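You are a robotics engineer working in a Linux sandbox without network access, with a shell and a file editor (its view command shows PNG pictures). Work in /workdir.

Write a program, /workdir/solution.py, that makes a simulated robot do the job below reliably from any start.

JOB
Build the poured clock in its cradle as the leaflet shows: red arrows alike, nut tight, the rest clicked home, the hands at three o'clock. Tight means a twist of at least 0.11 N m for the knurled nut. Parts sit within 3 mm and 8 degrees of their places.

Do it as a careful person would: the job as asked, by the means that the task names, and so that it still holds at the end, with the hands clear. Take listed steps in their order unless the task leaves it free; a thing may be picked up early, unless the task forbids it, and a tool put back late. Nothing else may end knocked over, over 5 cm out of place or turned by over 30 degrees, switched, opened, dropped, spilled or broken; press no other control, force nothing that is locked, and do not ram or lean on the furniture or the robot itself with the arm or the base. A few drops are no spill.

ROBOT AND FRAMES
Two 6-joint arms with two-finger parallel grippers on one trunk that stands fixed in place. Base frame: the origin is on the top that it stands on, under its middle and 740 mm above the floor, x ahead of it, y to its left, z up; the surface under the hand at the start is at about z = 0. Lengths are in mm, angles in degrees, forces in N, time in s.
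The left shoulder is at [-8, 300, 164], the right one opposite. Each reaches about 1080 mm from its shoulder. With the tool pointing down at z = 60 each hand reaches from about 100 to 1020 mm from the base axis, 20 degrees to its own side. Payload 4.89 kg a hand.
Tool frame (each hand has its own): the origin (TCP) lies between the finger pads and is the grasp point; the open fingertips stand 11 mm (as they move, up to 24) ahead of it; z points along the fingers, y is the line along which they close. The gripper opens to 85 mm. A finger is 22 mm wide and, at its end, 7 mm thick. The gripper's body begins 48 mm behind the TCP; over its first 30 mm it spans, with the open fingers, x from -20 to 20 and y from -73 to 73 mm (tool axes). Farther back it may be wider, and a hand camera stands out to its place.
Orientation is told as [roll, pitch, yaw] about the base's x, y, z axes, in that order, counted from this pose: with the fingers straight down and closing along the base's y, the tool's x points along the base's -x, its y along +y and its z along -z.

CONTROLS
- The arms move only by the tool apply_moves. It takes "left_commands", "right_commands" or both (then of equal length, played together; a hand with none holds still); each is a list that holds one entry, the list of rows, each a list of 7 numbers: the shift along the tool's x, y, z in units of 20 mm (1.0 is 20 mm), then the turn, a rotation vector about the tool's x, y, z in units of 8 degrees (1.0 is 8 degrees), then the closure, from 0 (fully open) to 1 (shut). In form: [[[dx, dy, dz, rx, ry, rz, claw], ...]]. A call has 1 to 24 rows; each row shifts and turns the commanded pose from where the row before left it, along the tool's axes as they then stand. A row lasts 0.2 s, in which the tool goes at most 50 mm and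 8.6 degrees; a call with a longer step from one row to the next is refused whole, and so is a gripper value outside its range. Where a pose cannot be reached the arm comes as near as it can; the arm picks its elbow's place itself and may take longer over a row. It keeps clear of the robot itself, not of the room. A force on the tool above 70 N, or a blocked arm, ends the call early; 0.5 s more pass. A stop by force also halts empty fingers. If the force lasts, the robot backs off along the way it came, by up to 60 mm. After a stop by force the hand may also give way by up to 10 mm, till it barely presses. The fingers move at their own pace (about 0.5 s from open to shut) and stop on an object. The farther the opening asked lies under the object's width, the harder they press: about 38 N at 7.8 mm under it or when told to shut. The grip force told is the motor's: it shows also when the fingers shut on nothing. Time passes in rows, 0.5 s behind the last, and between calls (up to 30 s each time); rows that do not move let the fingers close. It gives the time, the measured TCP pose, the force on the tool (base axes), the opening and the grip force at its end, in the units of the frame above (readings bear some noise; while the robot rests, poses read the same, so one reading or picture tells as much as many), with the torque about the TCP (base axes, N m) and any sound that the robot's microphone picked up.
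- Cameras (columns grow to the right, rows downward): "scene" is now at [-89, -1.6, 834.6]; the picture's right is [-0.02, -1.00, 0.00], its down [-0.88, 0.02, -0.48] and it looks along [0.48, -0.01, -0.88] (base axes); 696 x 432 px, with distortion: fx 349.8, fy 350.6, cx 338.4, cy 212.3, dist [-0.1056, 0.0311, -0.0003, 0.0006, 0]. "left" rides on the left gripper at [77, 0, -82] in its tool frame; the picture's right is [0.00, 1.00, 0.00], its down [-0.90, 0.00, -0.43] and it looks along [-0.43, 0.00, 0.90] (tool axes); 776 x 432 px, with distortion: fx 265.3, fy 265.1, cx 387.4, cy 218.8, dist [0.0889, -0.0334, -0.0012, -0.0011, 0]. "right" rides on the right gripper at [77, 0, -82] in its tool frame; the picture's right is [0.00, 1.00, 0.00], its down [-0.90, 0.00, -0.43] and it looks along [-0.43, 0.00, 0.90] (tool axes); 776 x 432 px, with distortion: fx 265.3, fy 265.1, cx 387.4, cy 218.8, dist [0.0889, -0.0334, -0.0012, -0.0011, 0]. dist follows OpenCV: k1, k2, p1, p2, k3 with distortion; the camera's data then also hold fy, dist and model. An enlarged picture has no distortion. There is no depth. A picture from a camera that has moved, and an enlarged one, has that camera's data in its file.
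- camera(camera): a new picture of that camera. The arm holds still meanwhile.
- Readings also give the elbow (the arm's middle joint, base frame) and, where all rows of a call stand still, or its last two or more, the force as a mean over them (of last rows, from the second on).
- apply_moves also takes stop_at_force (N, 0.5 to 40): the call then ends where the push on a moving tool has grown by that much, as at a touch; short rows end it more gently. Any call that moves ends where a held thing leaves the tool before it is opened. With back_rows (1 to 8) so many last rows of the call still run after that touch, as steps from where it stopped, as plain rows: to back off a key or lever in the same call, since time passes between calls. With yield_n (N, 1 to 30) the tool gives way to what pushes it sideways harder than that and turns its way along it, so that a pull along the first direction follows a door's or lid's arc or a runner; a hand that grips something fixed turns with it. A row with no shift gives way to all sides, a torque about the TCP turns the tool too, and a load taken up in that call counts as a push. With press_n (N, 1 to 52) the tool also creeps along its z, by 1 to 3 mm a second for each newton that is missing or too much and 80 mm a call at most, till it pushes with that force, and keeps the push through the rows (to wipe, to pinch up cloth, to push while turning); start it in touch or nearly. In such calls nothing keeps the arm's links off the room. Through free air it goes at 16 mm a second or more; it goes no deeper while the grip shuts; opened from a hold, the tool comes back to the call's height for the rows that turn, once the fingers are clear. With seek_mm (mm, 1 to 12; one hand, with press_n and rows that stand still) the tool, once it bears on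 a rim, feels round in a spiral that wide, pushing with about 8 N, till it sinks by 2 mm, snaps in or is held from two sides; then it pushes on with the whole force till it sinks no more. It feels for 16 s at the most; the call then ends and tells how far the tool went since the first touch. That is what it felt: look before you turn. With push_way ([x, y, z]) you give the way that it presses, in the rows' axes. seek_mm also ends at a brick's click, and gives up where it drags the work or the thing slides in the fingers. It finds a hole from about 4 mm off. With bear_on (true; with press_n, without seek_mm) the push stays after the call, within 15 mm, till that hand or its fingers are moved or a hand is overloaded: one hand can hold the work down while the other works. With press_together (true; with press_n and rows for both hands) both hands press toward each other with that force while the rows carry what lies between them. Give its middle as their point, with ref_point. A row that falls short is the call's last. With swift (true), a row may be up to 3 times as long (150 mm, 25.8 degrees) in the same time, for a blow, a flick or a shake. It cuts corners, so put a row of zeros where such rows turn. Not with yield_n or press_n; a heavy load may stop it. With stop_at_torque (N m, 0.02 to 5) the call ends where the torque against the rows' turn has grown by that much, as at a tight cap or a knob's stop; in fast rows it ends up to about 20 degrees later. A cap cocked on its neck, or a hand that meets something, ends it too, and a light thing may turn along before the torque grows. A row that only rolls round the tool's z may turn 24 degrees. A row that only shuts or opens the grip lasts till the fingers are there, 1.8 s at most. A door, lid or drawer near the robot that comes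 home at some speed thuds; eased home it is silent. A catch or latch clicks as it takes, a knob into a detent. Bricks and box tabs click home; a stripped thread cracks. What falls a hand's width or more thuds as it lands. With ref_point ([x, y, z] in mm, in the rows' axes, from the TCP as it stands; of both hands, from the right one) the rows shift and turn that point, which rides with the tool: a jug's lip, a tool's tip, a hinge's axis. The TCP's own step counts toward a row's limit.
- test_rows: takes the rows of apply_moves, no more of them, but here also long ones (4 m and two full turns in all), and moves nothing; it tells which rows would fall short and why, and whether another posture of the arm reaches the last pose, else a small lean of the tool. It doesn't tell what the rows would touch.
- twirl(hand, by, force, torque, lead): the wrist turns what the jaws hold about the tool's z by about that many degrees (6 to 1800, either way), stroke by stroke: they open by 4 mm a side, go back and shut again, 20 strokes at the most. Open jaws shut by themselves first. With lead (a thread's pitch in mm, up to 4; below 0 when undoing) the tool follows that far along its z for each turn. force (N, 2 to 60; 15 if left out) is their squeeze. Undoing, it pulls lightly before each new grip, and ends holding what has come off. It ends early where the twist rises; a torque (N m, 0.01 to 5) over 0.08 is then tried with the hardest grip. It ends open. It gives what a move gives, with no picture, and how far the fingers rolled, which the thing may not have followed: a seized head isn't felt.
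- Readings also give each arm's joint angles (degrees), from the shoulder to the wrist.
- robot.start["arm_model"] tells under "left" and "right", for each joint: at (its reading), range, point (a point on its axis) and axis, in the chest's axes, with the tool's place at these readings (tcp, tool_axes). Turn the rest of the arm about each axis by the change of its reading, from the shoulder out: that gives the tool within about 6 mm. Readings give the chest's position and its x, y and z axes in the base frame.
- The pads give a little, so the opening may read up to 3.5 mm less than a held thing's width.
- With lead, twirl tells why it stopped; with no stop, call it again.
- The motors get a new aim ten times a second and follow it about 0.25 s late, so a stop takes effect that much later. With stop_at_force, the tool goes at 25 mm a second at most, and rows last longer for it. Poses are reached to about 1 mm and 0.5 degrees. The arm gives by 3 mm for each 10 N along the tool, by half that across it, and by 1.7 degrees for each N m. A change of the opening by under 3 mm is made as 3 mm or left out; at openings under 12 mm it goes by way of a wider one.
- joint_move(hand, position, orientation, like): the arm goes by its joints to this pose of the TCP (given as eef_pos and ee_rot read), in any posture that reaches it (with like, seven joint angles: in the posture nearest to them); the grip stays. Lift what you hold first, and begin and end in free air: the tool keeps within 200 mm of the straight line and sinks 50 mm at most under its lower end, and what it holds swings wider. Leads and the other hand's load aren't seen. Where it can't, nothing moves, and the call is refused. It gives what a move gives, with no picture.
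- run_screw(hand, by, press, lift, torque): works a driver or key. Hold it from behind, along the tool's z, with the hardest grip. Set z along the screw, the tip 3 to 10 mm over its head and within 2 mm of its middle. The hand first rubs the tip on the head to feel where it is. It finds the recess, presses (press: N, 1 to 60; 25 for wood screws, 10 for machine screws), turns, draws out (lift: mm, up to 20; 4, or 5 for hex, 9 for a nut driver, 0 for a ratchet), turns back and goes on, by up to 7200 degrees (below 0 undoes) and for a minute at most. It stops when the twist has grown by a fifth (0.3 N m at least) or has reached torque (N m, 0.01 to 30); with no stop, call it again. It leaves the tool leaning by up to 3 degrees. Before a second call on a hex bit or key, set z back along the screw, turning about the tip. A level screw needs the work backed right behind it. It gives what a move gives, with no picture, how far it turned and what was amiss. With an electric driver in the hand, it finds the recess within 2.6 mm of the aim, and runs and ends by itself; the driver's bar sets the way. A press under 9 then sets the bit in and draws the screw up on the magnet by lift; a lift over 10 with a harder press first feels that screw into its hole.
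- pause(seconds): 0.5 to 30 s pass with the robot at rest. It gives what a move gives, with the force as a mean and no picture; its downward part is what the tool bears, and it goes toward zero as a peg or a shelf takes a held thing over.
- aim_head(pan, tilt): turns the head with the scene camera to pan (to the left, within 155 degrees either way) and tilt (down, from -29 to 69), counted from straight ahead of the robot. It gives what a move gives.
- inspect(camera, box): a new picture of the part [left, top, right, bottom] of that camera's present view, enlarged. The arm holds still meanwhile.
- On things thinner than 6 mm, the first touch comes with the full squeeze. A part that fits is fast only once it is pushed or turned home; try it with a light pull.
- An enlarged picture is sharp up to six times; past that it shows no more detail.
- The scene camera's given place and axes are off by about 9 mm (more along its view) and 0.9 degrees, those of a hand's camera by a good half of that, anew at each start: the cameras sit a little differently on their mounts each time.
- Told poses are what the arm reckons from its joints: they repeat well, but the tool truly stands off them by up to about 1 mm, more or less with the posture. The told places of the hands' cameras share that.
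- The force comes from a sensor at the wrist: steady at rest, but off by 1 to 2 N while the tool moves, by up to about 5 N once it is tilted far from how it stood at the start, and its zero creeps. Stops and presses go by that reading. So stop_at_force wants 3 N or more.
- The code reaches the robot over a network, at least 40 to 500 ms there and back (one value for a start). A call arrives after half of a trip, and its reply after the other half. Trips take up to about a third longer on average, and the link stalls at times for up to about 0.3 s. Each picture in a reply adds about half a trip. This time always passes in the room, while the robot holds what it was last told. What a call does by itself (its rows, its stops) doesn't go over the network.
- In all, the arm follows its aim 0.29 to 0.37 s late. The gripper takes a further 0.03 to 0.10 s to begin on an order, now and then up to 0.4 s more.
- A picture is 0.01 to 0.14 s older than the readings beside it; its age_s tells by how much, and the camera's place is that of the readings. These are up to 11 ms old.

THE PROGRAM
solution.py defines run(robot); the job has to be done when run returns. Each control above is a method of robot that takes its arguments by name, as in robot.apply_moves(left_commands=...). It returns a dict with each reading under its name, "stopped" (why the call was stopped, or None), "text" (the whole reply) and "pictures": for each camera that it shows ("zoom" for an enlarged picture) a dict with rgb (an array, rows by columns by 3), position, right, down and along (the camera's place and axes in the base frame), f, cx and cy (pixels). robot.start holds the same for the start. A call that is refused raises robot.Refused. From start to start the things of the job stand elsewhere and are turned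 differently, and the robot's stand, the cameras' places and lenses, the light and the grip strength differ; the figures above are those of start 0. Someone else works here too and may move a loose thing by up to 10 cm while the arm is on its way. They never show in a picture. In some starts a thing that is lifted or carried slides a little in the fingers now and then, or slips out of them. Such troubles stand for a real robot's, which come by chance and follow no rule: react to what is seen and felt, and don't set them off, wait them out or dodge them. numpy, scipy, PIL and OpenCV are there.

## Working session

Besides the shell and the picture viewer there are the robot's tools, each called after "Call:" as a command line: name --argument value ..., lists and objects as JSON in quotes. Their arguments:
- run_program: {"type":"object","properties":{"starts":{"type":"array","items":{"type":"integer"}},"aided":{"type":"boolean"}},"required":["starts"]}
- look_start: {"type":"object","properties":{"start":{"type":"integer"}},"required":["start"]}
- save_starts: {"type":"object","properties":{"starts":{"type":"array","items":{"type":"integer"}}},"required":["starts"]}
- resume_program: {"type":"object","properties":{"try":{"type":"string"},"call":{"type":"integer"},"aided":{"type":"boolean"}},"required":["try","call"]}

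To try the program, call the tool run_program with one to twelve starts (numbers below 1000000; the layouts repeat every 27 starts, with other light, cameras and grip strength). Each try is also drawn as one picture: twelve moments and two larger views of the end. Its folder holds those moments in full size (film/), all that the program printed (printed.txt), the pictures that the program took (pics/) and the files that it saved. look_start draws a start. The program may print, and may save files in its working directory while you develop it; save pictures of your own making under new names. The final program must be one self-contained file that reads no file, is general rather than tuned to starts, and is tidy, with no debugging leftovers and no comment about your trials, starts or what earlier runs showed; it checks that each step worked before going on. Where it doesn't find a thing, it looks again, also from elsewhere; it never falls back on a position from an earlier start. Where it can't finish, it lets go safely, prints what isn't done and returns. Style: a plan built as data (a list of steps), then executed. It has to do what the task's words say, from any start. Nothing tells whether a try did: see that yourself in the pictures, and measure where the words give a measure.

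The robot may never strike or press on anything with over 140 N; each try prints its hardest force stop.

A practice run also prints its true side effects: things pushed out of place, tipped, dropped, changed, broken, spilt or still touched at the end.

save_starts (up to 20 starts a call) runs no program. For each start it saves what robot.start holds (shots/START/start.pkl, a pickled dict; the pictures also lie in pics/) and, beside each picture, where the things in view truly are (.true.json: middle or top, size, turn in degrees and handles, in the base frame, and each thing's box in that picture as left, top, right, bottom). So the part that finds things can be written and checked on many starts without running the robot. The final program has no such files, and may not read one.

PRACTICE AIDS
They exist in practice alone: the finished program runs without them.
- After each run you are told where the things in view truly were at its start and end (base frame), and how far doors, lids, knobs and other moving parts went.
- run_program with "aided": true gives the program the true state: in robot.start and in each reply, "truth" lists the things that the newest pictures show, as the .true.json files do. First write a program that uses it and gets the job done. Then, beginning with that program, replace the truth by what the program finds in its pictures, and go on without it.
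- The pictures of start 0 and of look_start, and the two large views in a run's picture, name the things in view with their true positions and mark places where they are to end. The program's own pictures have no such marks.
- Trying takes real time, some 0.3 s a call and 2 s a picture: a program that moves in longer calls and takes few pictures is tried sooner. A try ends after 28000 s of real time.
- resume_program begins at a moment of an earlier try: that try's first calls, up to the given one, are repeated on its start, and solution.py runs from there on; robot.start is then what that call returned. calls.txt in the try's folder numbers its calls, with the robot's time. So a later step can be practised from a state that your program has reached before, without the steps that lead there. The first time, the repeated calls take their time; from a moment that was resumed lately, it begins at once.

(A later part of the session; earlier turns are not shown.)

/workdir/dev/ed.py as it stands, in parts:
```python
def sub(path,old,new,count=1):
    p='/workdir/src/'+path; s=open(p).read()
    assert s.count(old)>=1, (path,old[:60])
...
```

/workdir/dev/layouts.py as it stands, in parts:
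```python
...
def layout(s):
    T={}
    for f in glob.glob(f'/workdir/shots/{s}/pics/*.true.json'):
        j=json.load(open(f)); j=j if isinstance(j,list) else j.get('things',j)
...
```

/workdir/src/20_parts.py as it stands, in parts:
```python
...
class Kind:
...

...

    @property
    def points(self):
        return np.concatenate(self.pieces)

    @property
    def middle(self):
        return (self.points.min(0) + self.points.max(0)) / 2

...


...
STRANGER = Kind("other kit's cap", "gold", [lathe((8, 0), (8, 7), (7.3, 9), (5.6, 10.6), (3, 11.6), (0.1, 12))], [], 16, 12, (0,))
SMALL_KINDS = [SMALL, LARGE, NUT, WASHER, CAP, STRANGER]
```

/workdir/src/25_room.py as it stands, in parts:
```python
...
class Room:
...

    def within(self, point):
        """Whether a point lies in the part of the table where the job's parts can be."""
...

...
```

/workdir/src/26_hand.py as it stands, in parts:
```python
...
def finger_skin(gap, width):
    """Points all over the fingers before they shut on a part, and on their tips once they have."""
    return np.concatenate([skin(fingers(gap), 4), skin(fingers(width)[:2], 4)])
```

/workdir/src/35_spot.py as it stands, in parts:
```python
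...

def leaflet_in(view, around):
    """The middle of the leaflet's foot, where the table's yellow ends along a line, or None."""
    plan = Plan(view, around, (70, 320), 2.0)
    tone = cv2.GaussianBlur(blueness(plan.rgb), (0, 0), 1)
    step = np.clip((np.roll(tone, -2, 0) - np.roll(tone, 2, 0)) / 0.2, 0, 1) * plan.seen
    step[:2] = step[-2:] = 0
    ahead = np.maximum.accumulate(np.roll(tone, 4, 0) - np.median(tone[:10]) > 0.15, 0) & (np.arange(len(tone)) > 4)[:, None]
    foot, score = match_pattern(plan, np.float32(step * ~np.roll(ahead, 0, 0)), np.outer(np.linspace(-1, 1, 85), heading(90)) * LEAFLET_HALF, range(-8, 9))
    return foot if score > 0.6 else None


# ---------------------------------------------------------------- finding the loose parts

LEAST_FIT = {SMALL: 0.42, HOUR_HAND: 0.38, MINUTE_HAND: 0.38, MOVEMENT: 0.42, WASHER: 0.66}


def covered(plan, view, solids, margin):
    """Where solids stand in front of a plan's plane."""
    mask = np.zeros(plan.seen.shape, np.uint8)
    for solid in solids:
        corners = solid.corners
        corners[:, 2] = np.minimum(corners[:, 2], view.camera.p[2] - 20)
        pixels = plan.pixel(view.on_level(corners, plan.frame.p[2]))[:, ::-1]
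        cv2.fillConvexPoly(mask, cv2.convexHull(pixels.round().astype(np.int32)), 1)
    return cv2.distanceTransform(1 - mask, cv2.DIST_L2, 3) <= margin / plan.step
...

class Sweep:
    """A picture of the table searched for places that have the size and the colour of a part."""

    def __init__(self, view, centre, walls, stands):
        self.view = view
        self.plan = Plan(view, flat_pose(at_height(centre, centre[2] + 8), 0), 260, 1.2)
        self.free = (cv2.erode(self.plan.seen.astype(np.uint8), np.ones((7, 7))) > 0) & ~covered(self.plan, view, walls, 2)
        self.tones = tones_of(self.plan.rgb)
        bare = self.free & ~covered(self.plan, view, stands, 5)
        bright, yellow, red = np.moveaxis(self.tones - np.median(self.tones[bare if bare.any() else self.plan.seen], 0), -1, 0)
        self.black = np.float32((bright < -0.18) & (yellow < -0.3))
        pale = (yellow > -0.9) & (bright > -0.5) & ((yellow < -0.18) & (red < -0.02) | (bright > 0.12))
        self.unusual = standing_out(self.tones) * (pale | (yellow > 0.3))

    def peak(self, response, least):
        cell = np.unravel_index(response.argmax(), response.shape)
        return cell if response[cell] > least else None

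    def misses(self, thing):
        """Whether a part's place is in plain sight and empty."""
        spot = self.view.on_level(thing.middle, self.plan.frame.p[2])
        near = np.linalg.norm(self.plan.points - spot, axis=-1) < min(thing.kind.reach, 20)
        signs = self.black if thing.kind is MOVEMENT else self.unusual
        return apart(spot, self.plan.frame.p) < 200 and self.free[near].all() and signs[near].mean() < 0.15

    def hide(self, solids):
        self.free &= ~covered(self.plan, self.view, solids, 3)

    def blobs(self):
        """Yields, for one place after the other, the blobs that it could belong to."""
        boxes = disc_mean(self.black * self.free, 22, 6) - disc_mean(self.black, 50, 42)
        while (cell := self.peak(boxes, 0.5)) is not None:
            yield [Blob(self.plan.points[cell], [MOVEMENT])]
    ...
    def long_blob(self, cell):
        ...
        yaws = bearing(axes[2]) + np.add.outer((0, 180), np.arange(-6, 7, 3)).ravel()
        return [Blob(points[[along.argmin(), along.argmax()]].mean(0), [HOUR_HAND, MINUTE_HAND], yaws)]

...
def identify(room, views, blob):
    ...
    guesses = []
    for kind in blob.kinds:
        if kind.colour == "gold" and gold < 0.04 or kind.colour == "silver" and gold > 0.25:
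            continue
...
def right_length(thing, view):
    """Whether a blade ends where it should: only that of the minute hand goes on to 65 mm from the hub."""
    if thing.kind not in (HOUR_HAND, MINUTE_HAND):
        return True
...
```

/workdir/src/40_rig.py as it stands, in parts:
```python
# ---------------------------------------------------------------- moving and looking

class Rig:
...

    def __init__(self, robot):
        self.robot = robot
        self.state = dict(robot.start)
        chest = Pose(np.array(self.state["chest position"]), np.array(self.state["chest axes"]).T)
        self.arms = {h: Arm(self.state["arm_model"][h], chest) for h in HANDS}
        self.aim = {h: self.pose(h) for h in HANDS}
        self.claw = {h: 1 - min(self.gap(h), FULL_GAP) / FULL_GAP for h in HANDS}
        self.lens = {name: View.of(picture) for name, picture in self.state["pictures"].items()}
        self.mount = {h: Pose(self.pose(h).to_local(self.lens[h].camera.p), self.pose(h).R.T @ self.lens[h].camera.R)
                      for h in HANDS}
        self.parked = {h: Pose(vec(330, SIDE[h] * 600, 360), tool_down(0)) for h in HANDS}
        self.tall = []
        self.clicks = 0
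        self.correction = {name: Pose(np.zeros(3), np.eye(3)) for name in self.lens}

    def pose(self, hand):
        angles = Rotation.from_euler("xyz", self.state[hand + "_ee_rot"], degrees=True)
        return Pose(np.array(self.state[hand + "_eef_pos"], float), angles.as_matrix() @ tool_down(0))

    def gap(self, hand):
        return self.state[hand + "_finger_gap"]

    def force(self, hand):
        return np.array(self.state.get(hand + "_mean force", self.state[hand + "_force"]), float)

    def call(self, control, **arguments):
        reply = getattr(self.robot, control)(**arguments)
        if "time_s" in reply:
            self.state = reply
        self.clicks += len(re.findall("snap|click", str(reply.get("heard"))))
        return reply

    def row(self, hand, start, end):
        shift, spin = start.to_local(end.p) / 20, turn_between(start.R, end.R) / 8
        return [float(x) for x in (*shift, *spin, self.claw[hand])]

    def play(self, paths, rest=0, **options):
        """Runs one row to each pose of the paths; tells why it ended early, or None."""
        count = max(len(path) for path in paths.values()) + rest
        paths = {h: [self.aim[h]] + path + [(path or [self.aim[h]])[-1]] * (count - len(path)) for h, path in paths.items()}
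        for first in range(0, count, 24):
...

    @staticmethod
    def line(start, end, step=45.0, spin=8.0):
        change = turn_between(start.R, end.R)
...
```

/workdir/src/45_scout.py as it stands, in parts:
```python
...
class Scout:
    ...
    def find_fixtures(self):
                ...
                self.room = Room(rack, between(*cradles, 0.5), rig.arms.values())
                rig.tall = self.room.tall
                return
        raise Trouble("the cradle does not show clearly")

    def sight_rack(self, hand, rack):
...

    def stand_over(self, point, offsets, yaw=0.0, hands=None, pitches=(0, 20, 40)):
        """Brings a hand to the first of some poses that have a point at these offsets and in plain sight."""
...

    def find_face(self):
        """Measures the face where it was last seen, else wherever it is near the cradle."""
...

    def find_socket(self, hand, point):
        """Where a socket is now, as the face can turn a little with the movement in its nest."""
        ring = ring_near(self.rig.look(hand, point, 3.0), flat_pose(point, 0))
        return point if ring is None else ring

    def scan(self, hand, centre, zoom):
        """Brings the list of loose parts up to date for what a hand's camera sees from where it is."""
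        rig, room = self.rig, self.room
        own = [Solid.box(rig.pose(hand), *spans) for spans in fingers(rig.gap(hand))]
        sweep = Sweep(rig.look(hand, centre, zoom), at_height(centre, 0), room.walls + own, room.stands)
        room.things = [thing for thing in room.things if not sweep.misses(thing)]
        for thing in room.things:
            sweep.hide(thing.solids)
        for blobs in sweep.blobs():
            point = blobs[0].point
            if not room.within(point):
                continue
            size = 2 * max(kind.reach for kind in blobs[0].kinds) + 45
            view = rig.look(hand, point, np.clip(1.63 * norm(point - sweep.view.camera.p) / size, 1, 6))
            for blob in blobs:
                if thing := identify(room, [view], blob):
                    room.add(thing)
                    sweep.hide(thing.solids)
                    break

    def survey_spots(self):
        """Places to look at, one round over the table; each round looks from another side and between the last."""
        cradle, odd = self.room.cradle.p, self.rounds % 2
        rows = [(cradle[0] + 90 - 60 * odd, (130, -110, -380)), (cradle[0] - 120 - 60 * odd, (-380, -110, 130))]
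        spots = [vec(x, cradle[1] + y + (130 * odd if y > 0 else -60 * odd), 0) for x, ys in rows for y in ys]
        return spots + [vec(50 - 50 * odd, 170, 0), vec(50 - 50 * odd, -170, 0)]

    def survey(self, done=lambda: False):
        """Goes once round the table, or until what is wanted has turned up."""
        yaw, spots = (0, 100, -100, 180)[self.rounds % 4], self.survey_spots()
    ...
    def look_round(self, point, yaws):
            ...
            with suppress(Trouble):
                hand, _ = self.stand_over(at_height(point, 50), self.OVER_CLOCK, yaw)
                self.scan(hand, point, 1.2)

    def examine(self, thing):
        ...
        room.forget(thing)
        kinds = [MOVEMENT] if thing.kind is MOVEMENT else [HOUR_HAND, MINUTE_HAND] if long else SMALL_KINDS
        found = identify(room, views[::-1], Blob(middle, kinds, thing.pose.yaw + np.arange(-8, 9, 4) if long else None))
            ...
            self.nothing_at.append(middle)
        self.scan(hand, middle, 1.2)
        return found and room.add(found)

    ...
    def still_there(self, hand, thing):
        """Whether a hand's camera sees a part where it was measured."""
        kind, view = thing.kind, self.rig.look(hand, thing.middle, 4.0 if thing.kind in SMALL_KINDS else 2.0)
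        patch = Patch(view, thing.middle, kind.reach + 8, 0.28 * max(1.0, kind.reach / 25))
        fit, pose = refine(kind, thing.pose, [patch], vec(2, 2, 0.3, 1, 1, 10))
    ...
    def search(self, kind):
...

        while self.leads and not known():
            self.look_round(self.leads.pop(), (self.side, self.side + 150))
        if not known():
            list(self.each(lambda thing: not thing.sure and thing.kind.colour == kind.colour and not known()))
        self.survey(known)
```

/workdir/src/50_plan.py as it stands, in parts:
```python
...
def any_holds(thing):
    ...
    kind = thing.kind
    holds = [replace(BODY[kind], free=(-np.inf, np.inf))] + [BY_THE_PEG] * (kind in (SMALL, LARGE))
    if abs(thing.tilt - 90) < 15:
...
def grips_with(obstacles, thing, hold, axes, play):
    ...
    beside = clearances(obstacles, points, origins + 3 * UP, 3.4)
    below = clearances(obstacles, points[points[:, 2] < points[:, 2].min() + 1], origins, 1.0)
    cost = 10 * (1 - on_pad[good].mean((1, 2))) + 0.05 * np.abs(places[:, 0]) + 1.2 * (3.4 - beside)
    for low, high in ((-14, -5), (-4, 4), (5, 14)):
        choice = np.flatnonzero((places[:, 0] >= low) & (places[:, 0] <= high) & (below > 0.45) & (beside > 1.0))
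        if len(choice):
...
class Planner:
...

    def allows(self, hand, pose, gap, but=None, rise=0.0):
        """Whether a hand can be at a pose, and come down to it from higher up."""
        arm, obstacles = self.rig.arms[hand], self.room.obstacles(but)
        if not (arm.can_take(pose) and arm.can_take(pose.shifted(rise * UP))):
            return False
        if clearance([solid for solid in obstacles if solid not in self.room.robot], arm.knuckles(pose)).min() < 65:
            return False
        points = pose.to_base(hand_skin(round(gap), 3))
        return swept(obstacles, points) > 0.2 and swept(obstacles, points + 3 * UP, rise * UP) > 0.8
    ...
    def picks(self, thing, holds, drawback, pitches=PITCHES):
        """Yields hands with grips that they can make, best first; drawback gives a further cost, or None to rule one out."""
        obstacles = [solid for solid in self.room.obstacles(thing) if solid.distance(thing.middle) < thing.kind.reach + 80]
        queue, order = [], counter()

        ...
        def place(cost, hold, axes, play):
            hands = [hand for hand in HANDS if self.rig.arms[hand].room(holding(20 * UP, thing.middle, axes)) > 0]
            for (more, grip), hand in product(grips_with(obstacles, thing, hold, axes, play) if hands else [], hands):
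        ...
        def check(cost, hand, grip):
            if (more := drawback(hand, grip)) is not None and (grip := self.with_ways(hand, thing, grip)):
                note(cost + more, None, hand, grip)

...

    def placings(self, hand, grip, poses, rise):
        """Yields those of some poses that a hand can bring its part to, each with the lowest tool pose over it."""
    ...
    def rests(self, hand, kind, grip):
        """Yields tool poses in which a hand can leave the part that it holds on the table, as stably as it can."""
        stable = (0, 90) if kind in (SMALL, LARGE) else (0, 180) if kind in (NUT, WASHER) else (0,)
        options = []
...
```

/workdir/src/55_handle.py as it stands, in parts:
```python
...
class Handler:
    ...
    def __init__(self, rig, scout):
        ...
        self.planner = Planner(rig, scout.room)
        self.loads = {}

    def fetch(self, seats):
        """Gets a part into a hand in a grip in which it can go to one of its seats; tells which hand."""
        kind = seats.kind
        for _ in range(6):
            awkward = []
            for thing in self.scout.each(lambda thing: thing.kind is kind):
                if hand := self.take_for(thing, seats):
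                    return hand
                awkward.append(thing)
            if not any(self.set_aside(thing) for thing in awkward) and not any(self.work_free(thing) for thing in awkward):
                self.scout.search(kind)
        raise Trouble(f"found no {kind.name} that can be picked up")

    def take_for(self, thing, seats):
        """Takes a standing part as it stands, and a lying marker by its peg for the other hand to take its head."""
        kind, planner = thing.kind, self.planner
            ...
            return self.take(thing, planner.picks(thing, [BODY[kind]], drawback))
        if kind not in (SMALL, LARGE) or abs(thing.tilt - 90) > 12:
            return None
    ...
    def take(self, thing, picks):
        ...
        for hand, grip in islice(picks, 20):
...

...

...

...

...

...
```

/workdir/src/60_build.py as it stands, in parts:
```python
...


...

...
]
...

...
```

```bash
cd /workdir && for s in 28 30 31 34 40 45 48 52; do echo "== $s"; grep -E '^>> grasp.*washer' runs/027_start$s/log.txt | head -2 | cut -c1-150; grep -E '^>> (set_aside|work_free)' runs/027_start$s/log.txt | cut -c1-70 | sort | uniq -c | sort -rn | head -3; done; grep ^STEP runs/027_start52/log.txt | awk '{print $2,$3,$NF}' | tr '\n' ';'
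```

```text
== 28
      1 >> work_free small marker [409.3 127.0 15.7] t90 b-86 fit0.53
      1 >> work_free small marker [409.1 126.6 15.5] t90 b-88 fit0.53
      1 >> work_free small marker [409.0 127.1 15.5] t90 b-89 fit0.53
== 30
>> grasp right washer [359.9 -211.2 14.0] t1 b0 fit0.83 w24.0 gap33 skew0.0 lean0 held[0.0 0.0 20.8] at[359.9 -211.2 33.2]
      2 >> work_free small marker [93.1 -270.4 6.4] t90 b83 fit0.60
      2 >> set_aside small marker [93.1 -270.4 6.4] t90 b83 fit0.60
      1 >> work_free small marker [93.4 -270.5 6.4] t90 b83 fit0.60
== 31
>> grasp right washer [408.4 -221.3 12.6] t35 b-91 fit0.81 w24.0 gap33 skew0.0 lean24 held[2.0 0.0 22.0] at[408.3 -227.5 32.3]
>> grasp right washer [408.4 -221.3 13.2] t35 b-91 fit0.85 w24.0 gap33 skew0.0 lean12 held[5.0 0.0 23.6] at[408.4 -220.4 36.0]
      1 >> set_aside small marker [385.7 -55.7 6.3] t90 b-89 fit0.64
      1 >> set_aside large marker [343.8 123.9 17.4] t1 b-6 fit0.82
      1 >> set_aside large marker [215.3 -267.0 8.4] t1 b-8 fit0.88
== 34
>> grasp right washer [425.2 -266.2 12.9] t35 b-22 fit0.78 w24.0 gap33 skew0.0 lean24 held[-3.0 0.0 20.0] at[429.4 -268.0 31.1]
      3 >> work_free nut [84.8 -189.8 4.2] t0 b-16 fit0.85
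      3 >> set_aside nut [84.8 -189.8 4.2] t0 b-16 fit0.85
      1 >> work_free nut [84.9 -189.8 4.1] t0 b-44 fit0.84
== 40
      1 >> work_free small marker [333.5 159.6 15.7] t90 b47 fit0.61
      1 >> work_free small marker [333.4 159.5 15.7] t90 b48 fit0.58
      1 >> work_free small marker [333.2 159.9 15.4] t91 b47 fit0.65
== 45
      2 >> work_free movement [224.4 411.1 27.6] t0 b38 fit0.65
      2 >> set_aside movement [224.4 411.1 27.6] t0 b38 fit0.65
      1 >> work_free movement [224.9 410.8 27.6] t2 b39 fit0.59
== 48
>> grasp right washer [371.1 -214.7 13.6] t1 b0 fit0.87 w24.0 gap33 skew0.0 lean0 held[0.0 0.0 20.8] at[371.1 -214.7 32.8]
      1 >> work_free nut [82.3 -182.5 4.1] t0 b-14 fit0.84
      1 >> work_free nut [82.3 -182.5 3.9] t0 b-42 fit0.85
      1 >> work_free nut [82.3 -182.4 3.8] t0 b-41 fit0.86
== 52
>> grasp right washer [370.4 -212.6 13.8] t1 b-1 fit0.87 w24.0 gap33 skew0.0 lean0 held[0.0 0.0 20.8] at[370.4 -212.6 33.1]
      1 >> set_aside small marker [480.1 39.0 6.3] t90 b-112 fit0.51
      1 >> set_aside small marker [430.2 179.0 6.3] t77 b-101 fit0.60
      1 >> set_aside small marker [425.1 -284.3 8.9] t180 b166 fit0.69
0 0 real0;1 137 real264;2 211 real447;3 234 real490;4 263 real554;5 297 real641;6 377 real981;7 382 real988;8 415 real1073;9 532 real1194;10 564 real1284;11 727 real1436;12 775 real1538;13 855 real1686;14 892 real1794;15 1138 real2126;16 1240 real2298;17 1377 real2499;18 1492 real2750;19 1564 real2899;20 1591 real2955;21 1620 real3020;22 1650 real3107;
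```

View /workdir/runs/027_start52/snap_1655_end.jpg

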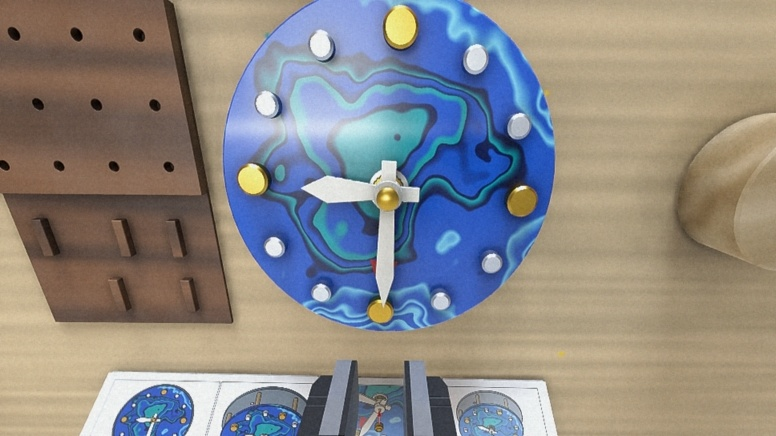

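```bash
cd /workdir && cat > tmp/t.py <<'EOF'
import sys; sys.path.insert(0,'/workdir/dev')
from data import *
ims=[];lab=[]
for s in range(27):
    f=glob.glob(f'/workdir/shots/{s}/pics/*scene.png')
    if not f: continue
    import json
    T=json.load(open(f[0].replace('.png','.true.json')))
    T=T if isinstance(T,list) else T.get('things',T)
    im=cv2.imread(f[0])[:,:,::-1]
    for t in T:
        if 'face' in t['name']:
            b=t['box']; cx,cy=int((b[0]+b[2])/2),int((b[1]+b[3])/2)
            ims.append(cv2.getRectSubPix(np.ascontiguousarray(im),(110,110),(cx,cy))); lab.append(s); break
print(len(ims)); montage(ims,9,(130,130),labels=lab)
EOF
python3 tmp/t.py
```

```text
27
```

View /workdir/tmp/a.png

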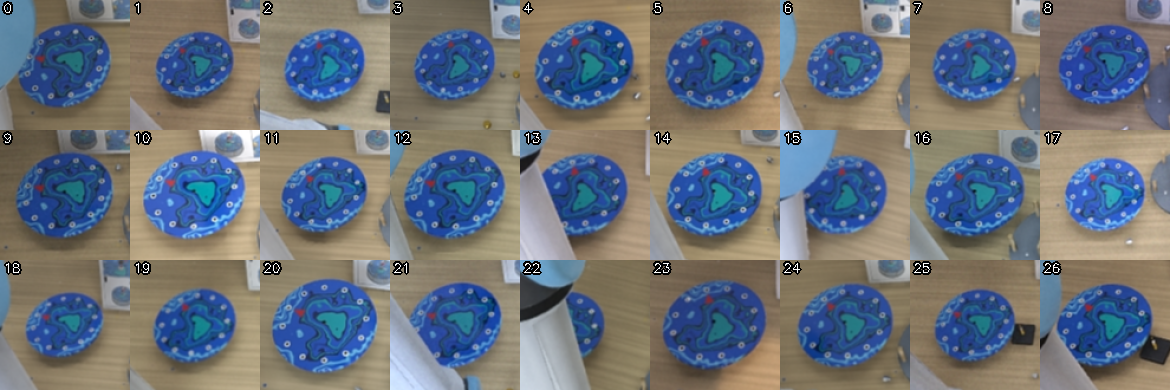

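```bash
cd /workdir && cp -r src tmp/src_before && cat > tmp/e.py <<'EOF'
import sys,re; sys.path.insert(0,'/workdir/dev')
from ed import sub
def cut(path,start,end,new):
    p='/workdir/src/'+path; s=open(p).read(); i=s.index(start); j=s.index(end,i) if end else len(s)
    open(p,'w').write(s[:i]+new+s[j:])
# ---- spot
cut('35_spot.py','def leaflet_in','# ------','''def leaflet_in(view, around):
    """The middle of the leaflet's foot, where the table's yellow ends along a line of its width, or None."""
    plan = Plan(view, around, (70, 320), 2.0)
    tone = cv2.GaussianBlur(blueness(plan.rgb), (0, 0), 1)
    paper = np.clip((tone - np.median(tone[:10])) / 0.2, 0, 1) * plan.seen
    step = np.zeros_like(paper)
    step[8:-2] = paper[10:] - (paper[6:-4] + paper[:-10]) / 2
    foot, score = match_pattern(plan, step, np.outer(np.linspace(-LEAFLET_HALF, LEAFLET_HALF, 85), heading(90)), range(-8, 9))
    return foot if score > 0.85 else None


def blade_in(view, hub):
    """By how much a white blade over the blue face is turned away from the x of its hub's frame, or None."""
    angles = np.arange(-45, 45.1, 0.5)
    rays = np.array([np.outer(np.arange(26, 43), heading(angle)) + 2 * UP for angle in angles])
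    rgb = view.sample(hub.to_base(rays)) + 10.0
    white = np.median(np.minimum(rgb[..., :2].min(-1) / rgb[..., 2], 1), axis=1)
    ground = np.percentile(white, 30)
    runs = np.cumsum(white < (white.max() + ground) / 2)
    blade = angles[runs == np.bincount(runs).argmax()][1:]
    return float(blade.mean()) if white.max() > ground + 0.25 and 20 < len(blade) < 65 else None


''')
cut('35_spot.py','class Sweep:','    def peak(','''class Sweep:
    """A picture searched, over the table or over the face, for places that have the size and the colour of a part."""

    def __init__(self, view, centre, walls):
        self.view = view
        self.plan = Plan(view, flat_pose(centre + 8 * UP, 0), 260, 1.2)
        self.free = (cv2.erode(self.plan.seen.astype(np.uint8), np.ones((7, 7))) > 0) & ~covered(self.plan, view, walls, 2)
        self.tones = tones_of(self.plan.rgb)
        self.black = self.unusual = np.zeros(self.free.shape, np.float32)

    def against(self, ground):
        """Brightness, yellowness and redness over those of some ground."""
        return np.moveaxis(self.tones - np.median(self.tones[ground if ground.any() else self.plan.seen], 0), -1, 0)

    @classmethod
    def of_table(cls, view, centre, room, own):
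        sweep = cls(view, at_height(centre, 0), room.walls + own)
        bright, yellow, red = sweep.against(sweep.free & ~covered(sweep.plan, view, room.stands, 5))
        pale = (yellow > -0.9) & (bright > -0.5) & ((yellow < -0.18) & (red < -0.02) | (bright > 0.12))
        sweep.black = np.float32((bright < -0.18) & (yellow < -0.3))
        sweep.unusual = standing_out(sweep.tones) * (pale | (yellow > 0.3))
        return sweep

    @classmethod
    def of_face(cls, view, room, own):
        rings = [Solid.rod(room.face, x, y, RING_RADIUS - 2, -1, 0) for x, y, _ in SOCKETS]
        sweep = cls(view, room.face.p, [solid for thing in room.fitted for solid in thing.solids] + rings + own)
        sweep.free &= covered(sweep.plan, view, room.disc, 0)
        sweep.unusual = np.clip((sweep.against(sweep.free)[1] - 0.9) / 0.3, 0, 1)
        return sweep

''')
sub('35_spot.py','''        return apart(spot, self.plan.frame.p) < 200 and self.free[near].all() and signs[near].mean() < 0.15''',
'''        return (-12 < thing.foot - self.plan.frame.p[2] < 20 and apart(spot, self.plan.frame.p) < 200
                and self.free[near].all() and signs[near].mean() < 0.15)''')
sub('35_spot.py','''    for kind in blob.kinds:
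        if kind.colour''','''    for kind in room.still_loose(blob.kinds):
        if kind.colour''')
sub('35_spot.py','if thing.kind not in (HOUR_HAND, MINUTE_HAND):','if thing.kind not in POINTERS:')
sub('35_spot.py','[HOUR_HAND, MINUTE_HAND], yaws','POINTERS, yaws')
sub('20_parts.py','''SMALL_KINDS = [SMALL, LARGE, NUT, WASHER, CAP, STRANGER]''','''MARKERS, POINTERS = [SMALL, LARGE], [HOUR_HAND, MINUTE_HAND]
SMALL_KINDS = [*MARKERS, NUT, WASHER, CAP, STRANGER]
KIT = [MOVEMENT, WASHER, NUT, *MARKERS, *POINTERS, CAP]''')
sub('25_room.py','''    def within(self, point):''','''    @property
    def complete(self):
        """Whether every part of the kit has been seen or fitted."""
        return all(sum(thing.kind is kind for thing in self.things + self.fitted) >= kind.count for kind in KIT)

    def within(self, point):''')
sub('26_hand.py','''    return np.concatenate([skin(fingers(gap), 4), skin(fingers(width)[:2], 4)])''',
'''    return np.concatenate([skin(fingers(gap)[2:], 4), skin(fingers(gap)[:2] + fingers(width)[:2], 2.5)])''')
# ---- rig
sub('40_rig.py','self.clicks = 0','self.clicked = False')
sub('40_rig.py','''self.clicks += len(re.findall("snap|click", str(reply.get("heard"))))''','''self.clicked |= bool(re.search("snap|click", str(reply.get("heard"))))''')
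# ---- scout
sub('45_scout.py','''                rig.tall = self.room.tall
                return
        raise Trouble("the cradle does not show clearly")
''','''                return self.find_leaflet()
        raise Trouble("the cradle does not show clearly")

    def find_leaflet(self):
        """Narrows the space that is kept clear for the leaflet to where it truly stands."""
        rig, room = self.rig, self.room
        around = flat_pose(room.cradle.to_base(vec(190, -25, 0)), room.cradle.yaw)
        for yaw in (0, 30):
            hand, _ = self.stand_over(around.to_base(vec(-100, 0, 0)), self.HIGH, yaw)
            if foot := leaflet_in(rig.look(hand, around.p, 1.1), around):
                room.leaflet = leaflet_at(foot, LEAFLET_HALF + 6)
                break
        rig.tall = room.tall
''')
cut('45_scout.py','    def stand_over','    def find_face','''    def stand_over(self, point, offsets, yaw=0.0):
        """Brings a hand to the first of some poses that have a point at these offsets, in as plain sight as can be."""
        rig, choices = self.rig, []
        for (rank, hand), pitch, swing in product(enumerate(rig.by_nearness(point)), (0, 20, 40), range(-180, 180, 30)):
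            poses = [holding(offset, point, tool_axes(yaw + swing, pitch)) for offset in offsets]
            hidden = max(self.room.hidden(rig.camera_at(hand, pose).camera.p, point + circle(5, 6)) for pose in poses)
            choices.append((1500 * hidden + 350 * rank + 3.5 * pitch + abs(swing), hand, poses))
        choices.sort(key=lambda choice: choice[0])
        for _, hand, poses in islice((choice for choice in choices if self.suits(*choice[1:])), 16):
            rig.park(OTHER[hand])
            if path := rig.route(hand, poses[0], poses[1:]):
                rig.follow(hand, path, rest=2)
                return hand, poses
        raise Trouble(f"no camera gets a view of {point.round()}")

    def suits(self, hand, poses):
        solids, points = self.room.walls + [self.room.table], hand_skin(round(self.rig.gap(hand)), 10)
        return all(self.rig.reaches(hand, pose, solids) and clearance(solids, pose.to_base(points)).min() > 15 for pose in poses)

''')
cut('45_scout.py','    def find_socket','    def survey_spots','''    def find_socket(self, hand, point):
        """Where a socket is now, as the face can turn a little on the shaft and with the movement in its nest."""
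        face, ring = self.room.face, ring_near(self.rig.look(hand, point, 3.0), flat_pose(point, 0))
        if ring is None:
            return point
        self.room.face = face.turned(turn(UP, bearing(ring - face.p) - bearing(point - face.p)), face.p)
        return ring

    def find_blade(self, hand, hub):
        """By how much a hand of the clock is turned away from a pose over the face; None if it does not show."""
        return blade_in(self.rig.look(hand, hub.to_base(vec(30, 0, 0)), 2.0), hub)

    def scan(self, hand, centre, zoom, reach=400.0):
        """Brings the list of loose parts up to date for what a hand's camera sees from where it is."""
        rig, room = self.rig, self.room
        view, own = rig.look(hand, centre, zoom), [Solid.box(rig.pose(hand), *spans) for spans in fingers(rig.gap(hand))]
        on_face = centre[2] >= FACE_TOP
        sweep = Sweep.of_face(view, room, own) if on_face else Sweep.of_table(view, centre, room, own)
        room.things = [thing for thing in room.things if not sweep.misses(thing)]
        for thing in room.things:
            sweep.hide(thing.solids)
        for blobs in sweep.blobs():
            point, kinds = blobs[0].point, room.still_loose([kind for blob in blobs for kind in blob.kinds])
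            if not kinds or not room.within(point) or apart(point, centre) > reach:
                continue
            size = 2 * max(kind.reach for kind in kinds) + 45
            close = rig.look(hand, point, np.clip(1.63 * norm(point - view.camera.p) / size, 1, 6))
            for blob in blobs:
                if thing := identify(room, [close], blob):
                    room.add(thing)
                    sweep.hide(thing.solids)
                    break

''')
sub('45_scout.py','''                hand, _ = self.stand_over(at_height(point, 50), self.OVER_CLOCK, yaw)
                self.scan(hand, point, 1.2)''','''                hand, _ = self.stand_over(at_height(point, max(point[2], 50)), self.OVER_CLOCK, yaw)
                self.scan(hand, point, 1.2)''')
sub('45_scout.py','[HOUR_HAND, MINUTE_HAND] if long','POINTERS if long')
sub('45_scout.py','''        self.scan(hand, middle, 1.2)
        return''','''        self.scan(hand, middle, 1.2, thing.kind.reach + 70 if found else 400)
        return''')
sub('45_scout.py','''        """Whether a hand's camera sees a part where it was measured."""
        kind, view = thing.kind, self.rig.look(hand, thing.middle, 4.0 if thing.kind in SMALL_KINDS else 2.0)
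''','''        """Whether a hand's camera sees a part where it was measured, or at least cannot tell."""
        kind, view = thing.kind, self.rig.look(hand, thing.middle, 4.0 if thing.kind in SMALL_KINDS else 2.0)
        if self.room.hidden(view.camera.p, thing.middle + circle(3, 4)):
            return True
''')
sub('45_scout.py','''        while self.leads and not known():
            self.look_round(self.leads.pop(), (self.side, self.side + 150))
''','''        while self.leads and not known():
            lead = self.leads.pop()
            for place in [at_height(lead, 0), self.room.face.p][::1 if apart(lead, self.room.face.p) > FACE_RADIUS else -1]:
                self.look_round(place, (yaw for yaw in (self.side, self.side + 150) if not known()))
''')
sub('45_scout.py','''        self.survey(known)
''','''        self.survey(known)
        self.look_round(self.room.face.p, [self.side] * (not known()))
''')
# ---- planner
sub('50_plan.py','''    below = clearances(obstacles, points[points[:, 2] < points[:, 2].min() + 1], origins, 1.0)
''','''    clear = clearances(obstacles, points + UP, origins, 1.5) > 1.45
''')
sub('50_plan.py','& (below > 0.45) & (beside > 1.0))','& clear)')
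sub('50_plan.py','(kind in (SMALL, LARGE))','(kind in MARKERS)')
sub('50_plan.py','if kind in (SMALL, LARGE) else','if kind in MARKERS else')
sub('50_plan.py','''        arm, obstacles = self.rig.arms[hand], self.room.obstacles(but)
        if not (arm.can_take(pose) and arm.can_take(pose.shifted(rise * UP))):
            return False
        if clearance([solid for solid in obstacles if solid not in self.room.robot], arm.knuckles(pose)).min() < 65:
            return False
''','''        obstacles = self.room.obstacles(but)
        if not all(self.rig.reaches(hand, pose.shifted(height * UP), obstacles) for height in {0, rise}):
            return False
''')
sub('50_plan.py','''        obstacles = [solid for solid in self.room.obstacles(thing) if solid.distance(thing.middle) < thing.kind.reach + 80]
        queue, order''','''        obstacles, queue, order''')
sub('50_plan.py','''obstacles, queue, order = [], counter()''','''obstacles, queue, order = self.round(thing, 80), [], counter()''')
sub('50_plan.py','''            hands = [hand for hand in HANDS if self.rig.arms[hand].room(holding(20 * UP, thing.middle, axes)) > 0]''',
'''            rough = holding(20 * UP, thing.middle, axes)
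            hands = [hand for hand, arm in self.rig.arms.items() if arm.room(rough) > 0 and arm.leeway(rough) > -15]''')
sub('50_plan.py','''                note(cost + more, None, hand, grip)''','''                note(cost + more + 0.05 * max(20 - self.rig.arms[hand].leeway(grip.pose), 0), None, hand, grip)''')
sub('50_plan.py','''    def allows(self, hand''','''    def round(self, thing, reach):
        return [solid for solid in self.room.obstacles(thing) if solid.distance(thing.middle) < thing.kind.reach + reach]

    def eludes(self, thing):
        """Whether the fingers have missed a part more than once where it lies."""
        return sum(apart(pose.p, thing.middle) < 25 for pose in self.failed) > 1

    def allows(self, hand''')
sub('50_plan.py','''    def placings(self''','''    def ways_out(self, thing):
        """Shifts over its floor by which a part gets into the open, the best first."""
        higher = [solid for solid in self.round(thing, 120) if solid.top > thing.foot + 3]
        points, middle = thing.pose.to_base(thing.kind.points), thing.middle
        least = min(swept(higher, points) - 0.3, 1.0)
        shifts = [length * heading(angle) for angle, length in product(range(0, 360, 15), (14, 28, 42))]

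        def cost(shift):
            space = min(clearance(higher, middle + shift) - thing.kind.reach, 30)
            return 0.15 * norm(shift) + 0.1 * apart(middle + shift, self.room.cradle.p * (1, 0, 0)) - space

        return sorted((shift for shift in shifts if swept(higher, points, shift) > least), key=cost)

    def pushes(self, thing):
        """Yields hands, poses of their shut fingertips just behind a part, and the shifts by which to push it."""
        obstacles, points = self.round(thing, 120), thing.pose.to_base(thing.kind.points) - thing.middle
        top = thing.middle[2] + points[:, 2].max()
        heights = sorted({floor.top + 1 for floor in self.room.floors if thing.foot - 3 < floor.top < top - 3})
        for shift, pitch, swing in product(self.ways_out(thing)[:30], (0, 15, -15, 30, -30), (90, -90, 0, 180)):
            way, axes = unit(shift), tool_axes(bearing(shift) + swing, pitch)
            tips = finger_skin(0, 0) @ axes.T
            low = tips[tips[:, 2] < tips[:, 2].min() + 9]
            behind = ((points @ way).min() - (low @ way).max() - 4) * way - (low.mean(0) - way * (low.mean(0) @ way))
            for height, aside in product(heights, (0, 4, -4, 7, -7) if swing % 180 else (0, 3, -3)):
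                start = Pose(at_height(thing.middle + behind + aside * np.cross(UP, way), height - low[:, 2].min()), axes)
                if swept(obstacles, start.to_base(hand_skin(0, 3)) + UP, shift + 4 * way) > 1.8:
                    yield from ((hand, start, shift) for hand in self.rig.by_nearness(start.p) if self.allows(hand, start, 0, rise=70)
                                and self.allows(hand, start.shifted(shift + 4 * way), 0, thing, rise=70))
                    break

    def placings(self''')
# ---- handler
cut('55_handle.py','    def fetch','    def take_for','''    def fetch(self, seats):
        """Gets a part into a hand in a grip in which it can go to one of its seats; tells which hand."""
        kind = seats.kind
        for _ in range(8):
            awkward = []
            for thing in self.scout.each(lambda thing: thing.kind is kind):
                if hand := self.take_for(thing, seats):
                    return hand
                awkward.append(thing)
            if not any(self.work_free(thing) for thing in awkward):
                self.planner.failed.clear()
                self.scout.search(kind)
        raise Trouble(f"found no {kind.name} that can be picked up")

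''')
sub('55_handle.py','if kind not in (SMALL, LARGE) or','if kind not in MARKERS or')
sub('55_handle.py','for hand, grip in islice(picks, 20):','for hand, grip in islice(picks, 0 if self.planner.eludes(thing) else 20):')
sub('55_handle.py','''        self.loads = {}

''','''        self.loads = {}
        self.entered = None

''')
cut('55_handle.py','    def grasp','        off = rig.pose','''    def grasp(self, hand, thing, grip):
        """Goes down round a part and takes it; for a flat washer, till the fingertips touch what it lies on."""
        rig, deeper = self.rig, 2.0 * (thing.kind is WASHER and thing.tilt < 12)
        if rig.touch(hand, grip.pose.shifted(-deeper * UP), step=5) > deeper + 1.5 or not self.shut_on(hand, grip):
            self.planner.failed.append(grip.pose)
            rig.grip(hand, grip.gap)
            rig.move(hand, grip.near, step=10)
            raise Trouble(f"the fingers did not get hold of the {thing.kind.name}")
''')
sub('55_handle.py','''    @staticmethod
    def fits''','''    def shut_on(self, hand, grip):
        """Shuts the fingers; on a washer only halfway at first, lest they ride up on it. Tells whether they hold the part."""
        rig = self.rig
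        if grip.hold.width == WASHER.width:
            before = rig.force(hand)
            rig.grip(hand, grip.hold.width - 4)
            if rig.state[hand + "_finger_force"] < 8 or norm(rig.force(hand) - before) > 20:
                return False
        return self.fits(rig.grip(hand, 0), grip)

    @staticmethod
    def fits''')
sub('55_handle.py','not self.fits(rig.grip(taker, 0), taking)','not self.shut_on(taker, taking)')
cut('55_handle.py','    def insert','    def let_go','''    def bring_over(self, hand, seats):
        """Brings the held part over a seat as the camera shows them both; tells the seat and the tool's height in it."""
        rig, (kind, grip) = self.rig, self.loads[hand]
        rig.park(OTHER[hand])
        for home, down in islice(self.planner.placings(hand, grip, seats.poses, seats.lead), 12):
            if path := rig.route(hand, grip.tool_for(home.shifted((seats.lead + 25) * UP)), [down]):
                break
        else:
            raise Trouble(f"the {hand} hand has no way to the {kind.name}'s seat")
        rig.follow(hand, path, rest=2)
        if kind in MARKERS:
            home = Pose(self.scout.find_socket(hand, home.p), home.R)
        over = home.shifted(seats.lead * UP)
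        rig.move(hand, grip.tool_for(over), step=10, rest=2)
        rig.settle(hand, grip.tool_for(over))
        if kind in POINTERS and abs(askew := self.scout.find_blade(hand, over) or 0) > 2:
            rig.settle(hand, grip.tool_for(flat_pose(over.p, over.yaw - askew)))
        self.check_load(hand)
        return home, down.p[2]

    def insert(self, hand, seats):
        """Lowers the held part into a seat, feeling for the hole where it meets a rim, and notes which seat."""
        rig = self.rig
        self.entered, height = self.bring_over(hand, seats)
        rig.clicked, axes = False, rig.aim[hand].R
        for seeks in range(4):
            rig.touch(hand, Pose(at_height(rig.aim[hand].p, height - 2), axes))
            if rig.clicked or rig.pose(hand).p[2] - height < seats.loose + 0.5 * seeks:
                return
            if seeks < 3:
                rig.press(hand, 9, rows=4, seek_mm=4)
        rig.withdraw(hand, (seats.lead + 10) * UP)
        self.check_load(hand)
        self.entered = None
        raise Trouble(f"the {seats.kind.name} does not go into its seat")

''')
cut('55_handle.py','    def work_free',None,'''    def nudge(self, thing):
        """Pushes a part some way towards the open with shut fingertips; tells whether there was a way to."""
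        rig = self.rig
        for hand, start, shift in islice(self.planner.pushes(thing), 12):
            over, way = start.shifted(45 * UP), unit(shift)
            rig.park(OTHER[hand])
            if path := rig.route(hand, over, [start, start.shifted(shift + 4 * way)]):
                rig.set_gap(hand, 0)
                rig.follow(hand, path, rest=2)
                rig.settle(hand, over)
                if rig.touch(hand, start, step=5) < 2:
                    short = rig.touch(hand, start.shifted(shift + 4 * way), force=8, step=2.5)
                    rig.move(hand, rig.aim[hand].shifted(-3 * way))
                    self.room.forget(thing)
                    self.room.add(Thing(thing.kind, thing.pose.shifted(shift - short * way)))
                rig.withdraw(hand, 50 * UP)
                self.planner.failed.clear()
                return True
        return False

    def work_free(self, thing):
        """Gets a part into the open, or else what is in its way; tells whether anything could be done."""
        def in_the_way(other):
            return other.kind is not STRANGER and 8 < norm(other.middle - thing.middle) < other.kind.reach + 45

        return self.set_aside(thing) or self.nudge(thing) or any(self.set_aside(other) for other in self.scout.each(in_the_way))

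    def empty_hands(self):
        """Puts down whatever a hand still holds, and notes where a part was lost."""
        rig = self.rig
        for hand, (kind, grip) in list(self.loads.items()):
            try:
                if rig.gap(hand) < 2:
                    raise Lost(f"the {kind.name} is gone")
                self.loads[hand], self.entered = (kind, replace(grip, hold=replace(grip.hold, width=rig.gap(hand)))), None
                self.put_down(hand)
            except Trouble as trouble:
                if not isinstance(trouble, Lost):
                    rig.touch(hand, Pose(at_height(rig.aim[hand].p, 20), rig.aim[hand].R))
                self.scout.leads.append(rig.pose(hand).p)
                self.let_go(hand)


''')
sub('55_handle.py','''        _, grip = self.loads.pop(hand)
        self.rig.grip(hand, grip.gap)
''','''        self.rig.grip(hand, self.loads[hand][1].gap)
        del self.loads[hand]
''')
# ---- builder
cut('60_build.py','    def __init__(self, robot):','    def come_down','''    def __init__(self, robot):
        self.rig = Rig(robot)
        self.scout = Scout(self.rig)
        self.room = self.handler = None
        self.free_sockets = {LARGE: [0, 3, 6, 9], SMALL: [1, 2, 4, 5, 7, 8, 10, 11]}

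    def look_round(self):
        self.scout.find_fixtures()
        self.room, self.handler = self.scout.room, Handler(self.rig, self.scout)
        self.room.drying_block = [Solid.rod(self.scout.find_face(), 0, 0, 52, -FACE_TOP, -FACE_THICKNESS)]
        self.scout.survey()

    def clear_cradle(self):
        """Moves aside the parts that the face would cover; looks longer while the kit is not all accounted for."""
        centre, empty_looks = self.room.cradle.p, 0

        def covered_later(thing):
            return thing.kind is not MOVEMENT and apart(thing.middle, centre) < CLOCK_ZONE

        for look in range(7):
            self.scout.look_round(centre, self.scout.side + 30 * look + vec(45, 135, -135, -45))
            moved = {thing: self.handler.work_free(thing) for thing in self.scout.each(covered_later)}
            if any(moved.values()):
                continue
            if any(apart(thing.middle, centre) < PLATE_RADIUS + 5 for thing in moved):
                break
            empty_looks += 1
            if self.room.complete or empty_looks > 1:
                return
        raise Trouble("a part cannot be got out of the cradle")

    def seat_movement(self):
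        cradle = self.room.cradle
        poses = [flat_pose(at_height(cradle.p, NEST_FLOOR), cradle.yaw + turned) for turned in (0, 90, 180, 270)]
        self.lay_in(Seats(MOVEMENT, poses, 18, 3), gap=24)

    def lay_face(self):
        goal = flat_pose(at_height(self.room.cradle.p, FACE_TOP), self.room.cradle.yaw + NUT_DRAG)
        for _ in range(4):
            face = self.scout.find_face()
            if apart(face.p, goal.p) < 3 and abs(wrap(face.yaw - goal.yaw)) < 2.5:
                return
            FaceCarry(self.rig, self.handler.planner, face, goal).run()
            self.room.face = goal
        raise Trouble("the face does not lie as the cradle's arrow shows")

    def thread_washer(self):
        self.lay_in(Seats.round(WASHER, [self.on_shaft(FACE_TOP)], PIN_TOP + 5 - FACE_TOP, 5), gap=13)

    def screw_nut(self):
        rig, home = self.rig, flat_pose(self.on_shaft(HOME_HEIGHT[NUT]), 0)
        self.place(Seats.round(NUT, [self.on_shaft(THREAD_START)], PIN_TOP + 5 - THREAD_START, 2.5))
        for _ in range(5):
            above = self.feel_top(NUT, home, 12, lead=25)[1]
            hand = self.come_down(home.p + (max(above, 0) + 3) * UP, NUT.width, 30, lead=25)
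            tight = rig.twirl(hand, float(np.clip(360 * (above + 1), 360, 1100)), NUT_TORQUE, lead=1.0)
            rig.withdraw(hand, 30 * UP)
            if tight and abs(above) < 2:
                return self.note(NUT, home)
        raise Trouble("the nut does not get tight")

    def measure_face(self):
        face, cradle = self.scout.find_face(), self.room.cradle
        if apart(face.p, cradle.p) > 3 or abs(wrap(face.yaw - cradle.yaw)) > 7:
            raise Trouble("the face has shifted in the cradle")

    def set_marker(self, kind):
        sockets = {i: self.room.face.to_base(SOCKETS[i]) for i in self.free_sockets[kind]}
        home = self.click_in(Seats.round(kind, sockets.values(), PEG + 6, 4), gap=0)
        self.free_sockets[kind].remove(min(sockets, key=lambda i: apart(sockets[i], home.p)))

    def set_hand(self, kind, hour):
        home = flat_pose(self.on_shaft(HOME_HEIGHT[kind]), self.room.face.yaw - 30 * hour)
        if self.room.still_loose([kind]):
            self.click_in(Seats(kind, [home], PIN_TOP + 5 - home.p[2], 4), gap=8)
        hand, _ = self.scout.stand_over(home.p, self.scout.OVER_CLOCK, self.scout.side)
        askew = self.scout.find_blade(hand, home)
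        if askew is None or abs(askew) > 7:
            raise Trouble(f"the {kind.name} does not point at {hour}")

    def set_cap(self):
        self.click_in(Seats.round(CAP, [self.on_shaft(HOME_HEIGHT[CAP])], 10, 2.6), gap=0)

    def stand_back(self):
        for hand in HANDS:
            self.rig.park(hand)

    def on_shaft(self, height):
        return at_height(self.room.face.p, height)

    def note(self, kind, home):
        self.room.fitted.append(Thing(kind, home))
        self.handler.entered = None
        return home

    def give_up_seat(self, kind):
        """Has a part that is not where it was put looked for again."""
        self.scout.leads.append(self.handler.entered.p)
        self.handler.entered = None
        raise Trouble(f"the {kind.name} is not in its seat")

    def place(self, seats, force=0):
        """Fetches a part, lowers it into a seat and lets go, unless an earlier try may have left it there; tells where."""
        if self.handler.entered is None:
            hand = self.handler.fetch(seats)
            self.handler.insert(hand, seats)
            if force and not self.rig.clicked:
                self.rig.press(hand, force)
                self.rig.press(hand, 3, rows=5)
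            self.handler.let_go(hand)
        return self.handler.entered

    def lay_in(self, seats, gap):
        """Places a part and feels with fingertips that stand a gap apart whether it lies right down."""
        home = self.place(seats)
        hand, above = self.feel_top(seats.kind, home, gap, lead=25)
        self.rig.withdraw(hand, 50 * UP)
        return self.note(seats.kind, home) if -1.6 < above < 2.5 else self.give_up_seat(seats.kind)

    def click_in(self, seats, gap):
        """Places a part and, until it clicks, presses on it ever harder with fingertips that stand a gap apart."""
        rig, kind, home = self.rig, seats.kind, self.place(seats, force=14)
        if not rig.clicked:
            hand, above = self.feel_top(kind, home, gap, lead=12)
            for force in (20, 32, 44, 52) if -2.5 < above < 4 else ():
                if not rig.clicked:
                    rig.press(hand, force, rows=10)
            rig.withdraw(hand, 45 * UP)
        if not rig.clicked:
            hand, above = self.feel_top(kind, home, gap, lead=12)
            rig.withdraw(hand, 20 * UP)
            if not -2.5 < above < 4:
                self.give_up_seat(kind)
            if above > 0.8:
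                raise Trouble(f"the {kind.name} has not clicked home")
        return self.note(kind, home)

''')
sub('60_build.py','NUT_TORQUE = 0.16\n','NUT_TORQUE = 0.16\nNUT_DRAG = 2.5  # the face is laid so far anticlockwise, as tightening the nut drags it the other way\n')
sub('60_build.py','ATTEMPTS = 6','ATTEMPTS = 8')
EOF
python3 tmp/e.py && cat src/*.py > tmp/all.py && python3 -m pyflakes tmp/all.py 2>&1 | head; python3 -c "exec(open('/workdir/tmp/all.py').read())"; for s in 30 31 34 48 52; do grep -E '^<< (find_face)' runs/027_start$s/log.txt | awk '{printf "%s ", $(NF-1)}'; echo; done; grep -h twirl runs/027_start52/log.txt | cut -c1-420
```

```text
python3.13: No module named pyflakes
21.8 21.8 -2.3 0.5 
25.7 25.8 0.4 -4.6 
26.5 26.5 -0.6 
76.0 76.0 -1.7 
65.7 65.7 0.1 -2.5 
351 twirl t=513.6 {'hand': 'right', 'by': 1100.0, 'force': 15, 'torque': 0.16, 'lead': 1.0} R p[310.2 59.7 101.0] r[0.1 -0.2 -100.3] F[-0.2 -0.1 -0.1] g29.6/0 fingers rolled: 1000.0|strokes: 7
362 twirl t=591.1 {'hand': 'right', 'by': 1100.0, 'force': 15, 'torque': 0.16, 'lead': 1.0} R p[309.4 59.7 98.9] r[-0.1 0.0 -99.7] F[0.2 -0.2 -0.1] g29.6/0 fingers rolled: 1000.0|strokes: 7
376 twirl t=635.3 {'hand': 'right', 'by': 432.28174104778304, 'force': 15, 'torque': 0.16, 'lead': 1.0} R p[310.4 59.6 99.3] r[0.4 0.3 63.5] F[-0.7 -0.1 -0.6] g29.2/0 fingers rolled: 147.0|strokes: 4|stopped: the twist at the wrist rose to the torque asked for
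```

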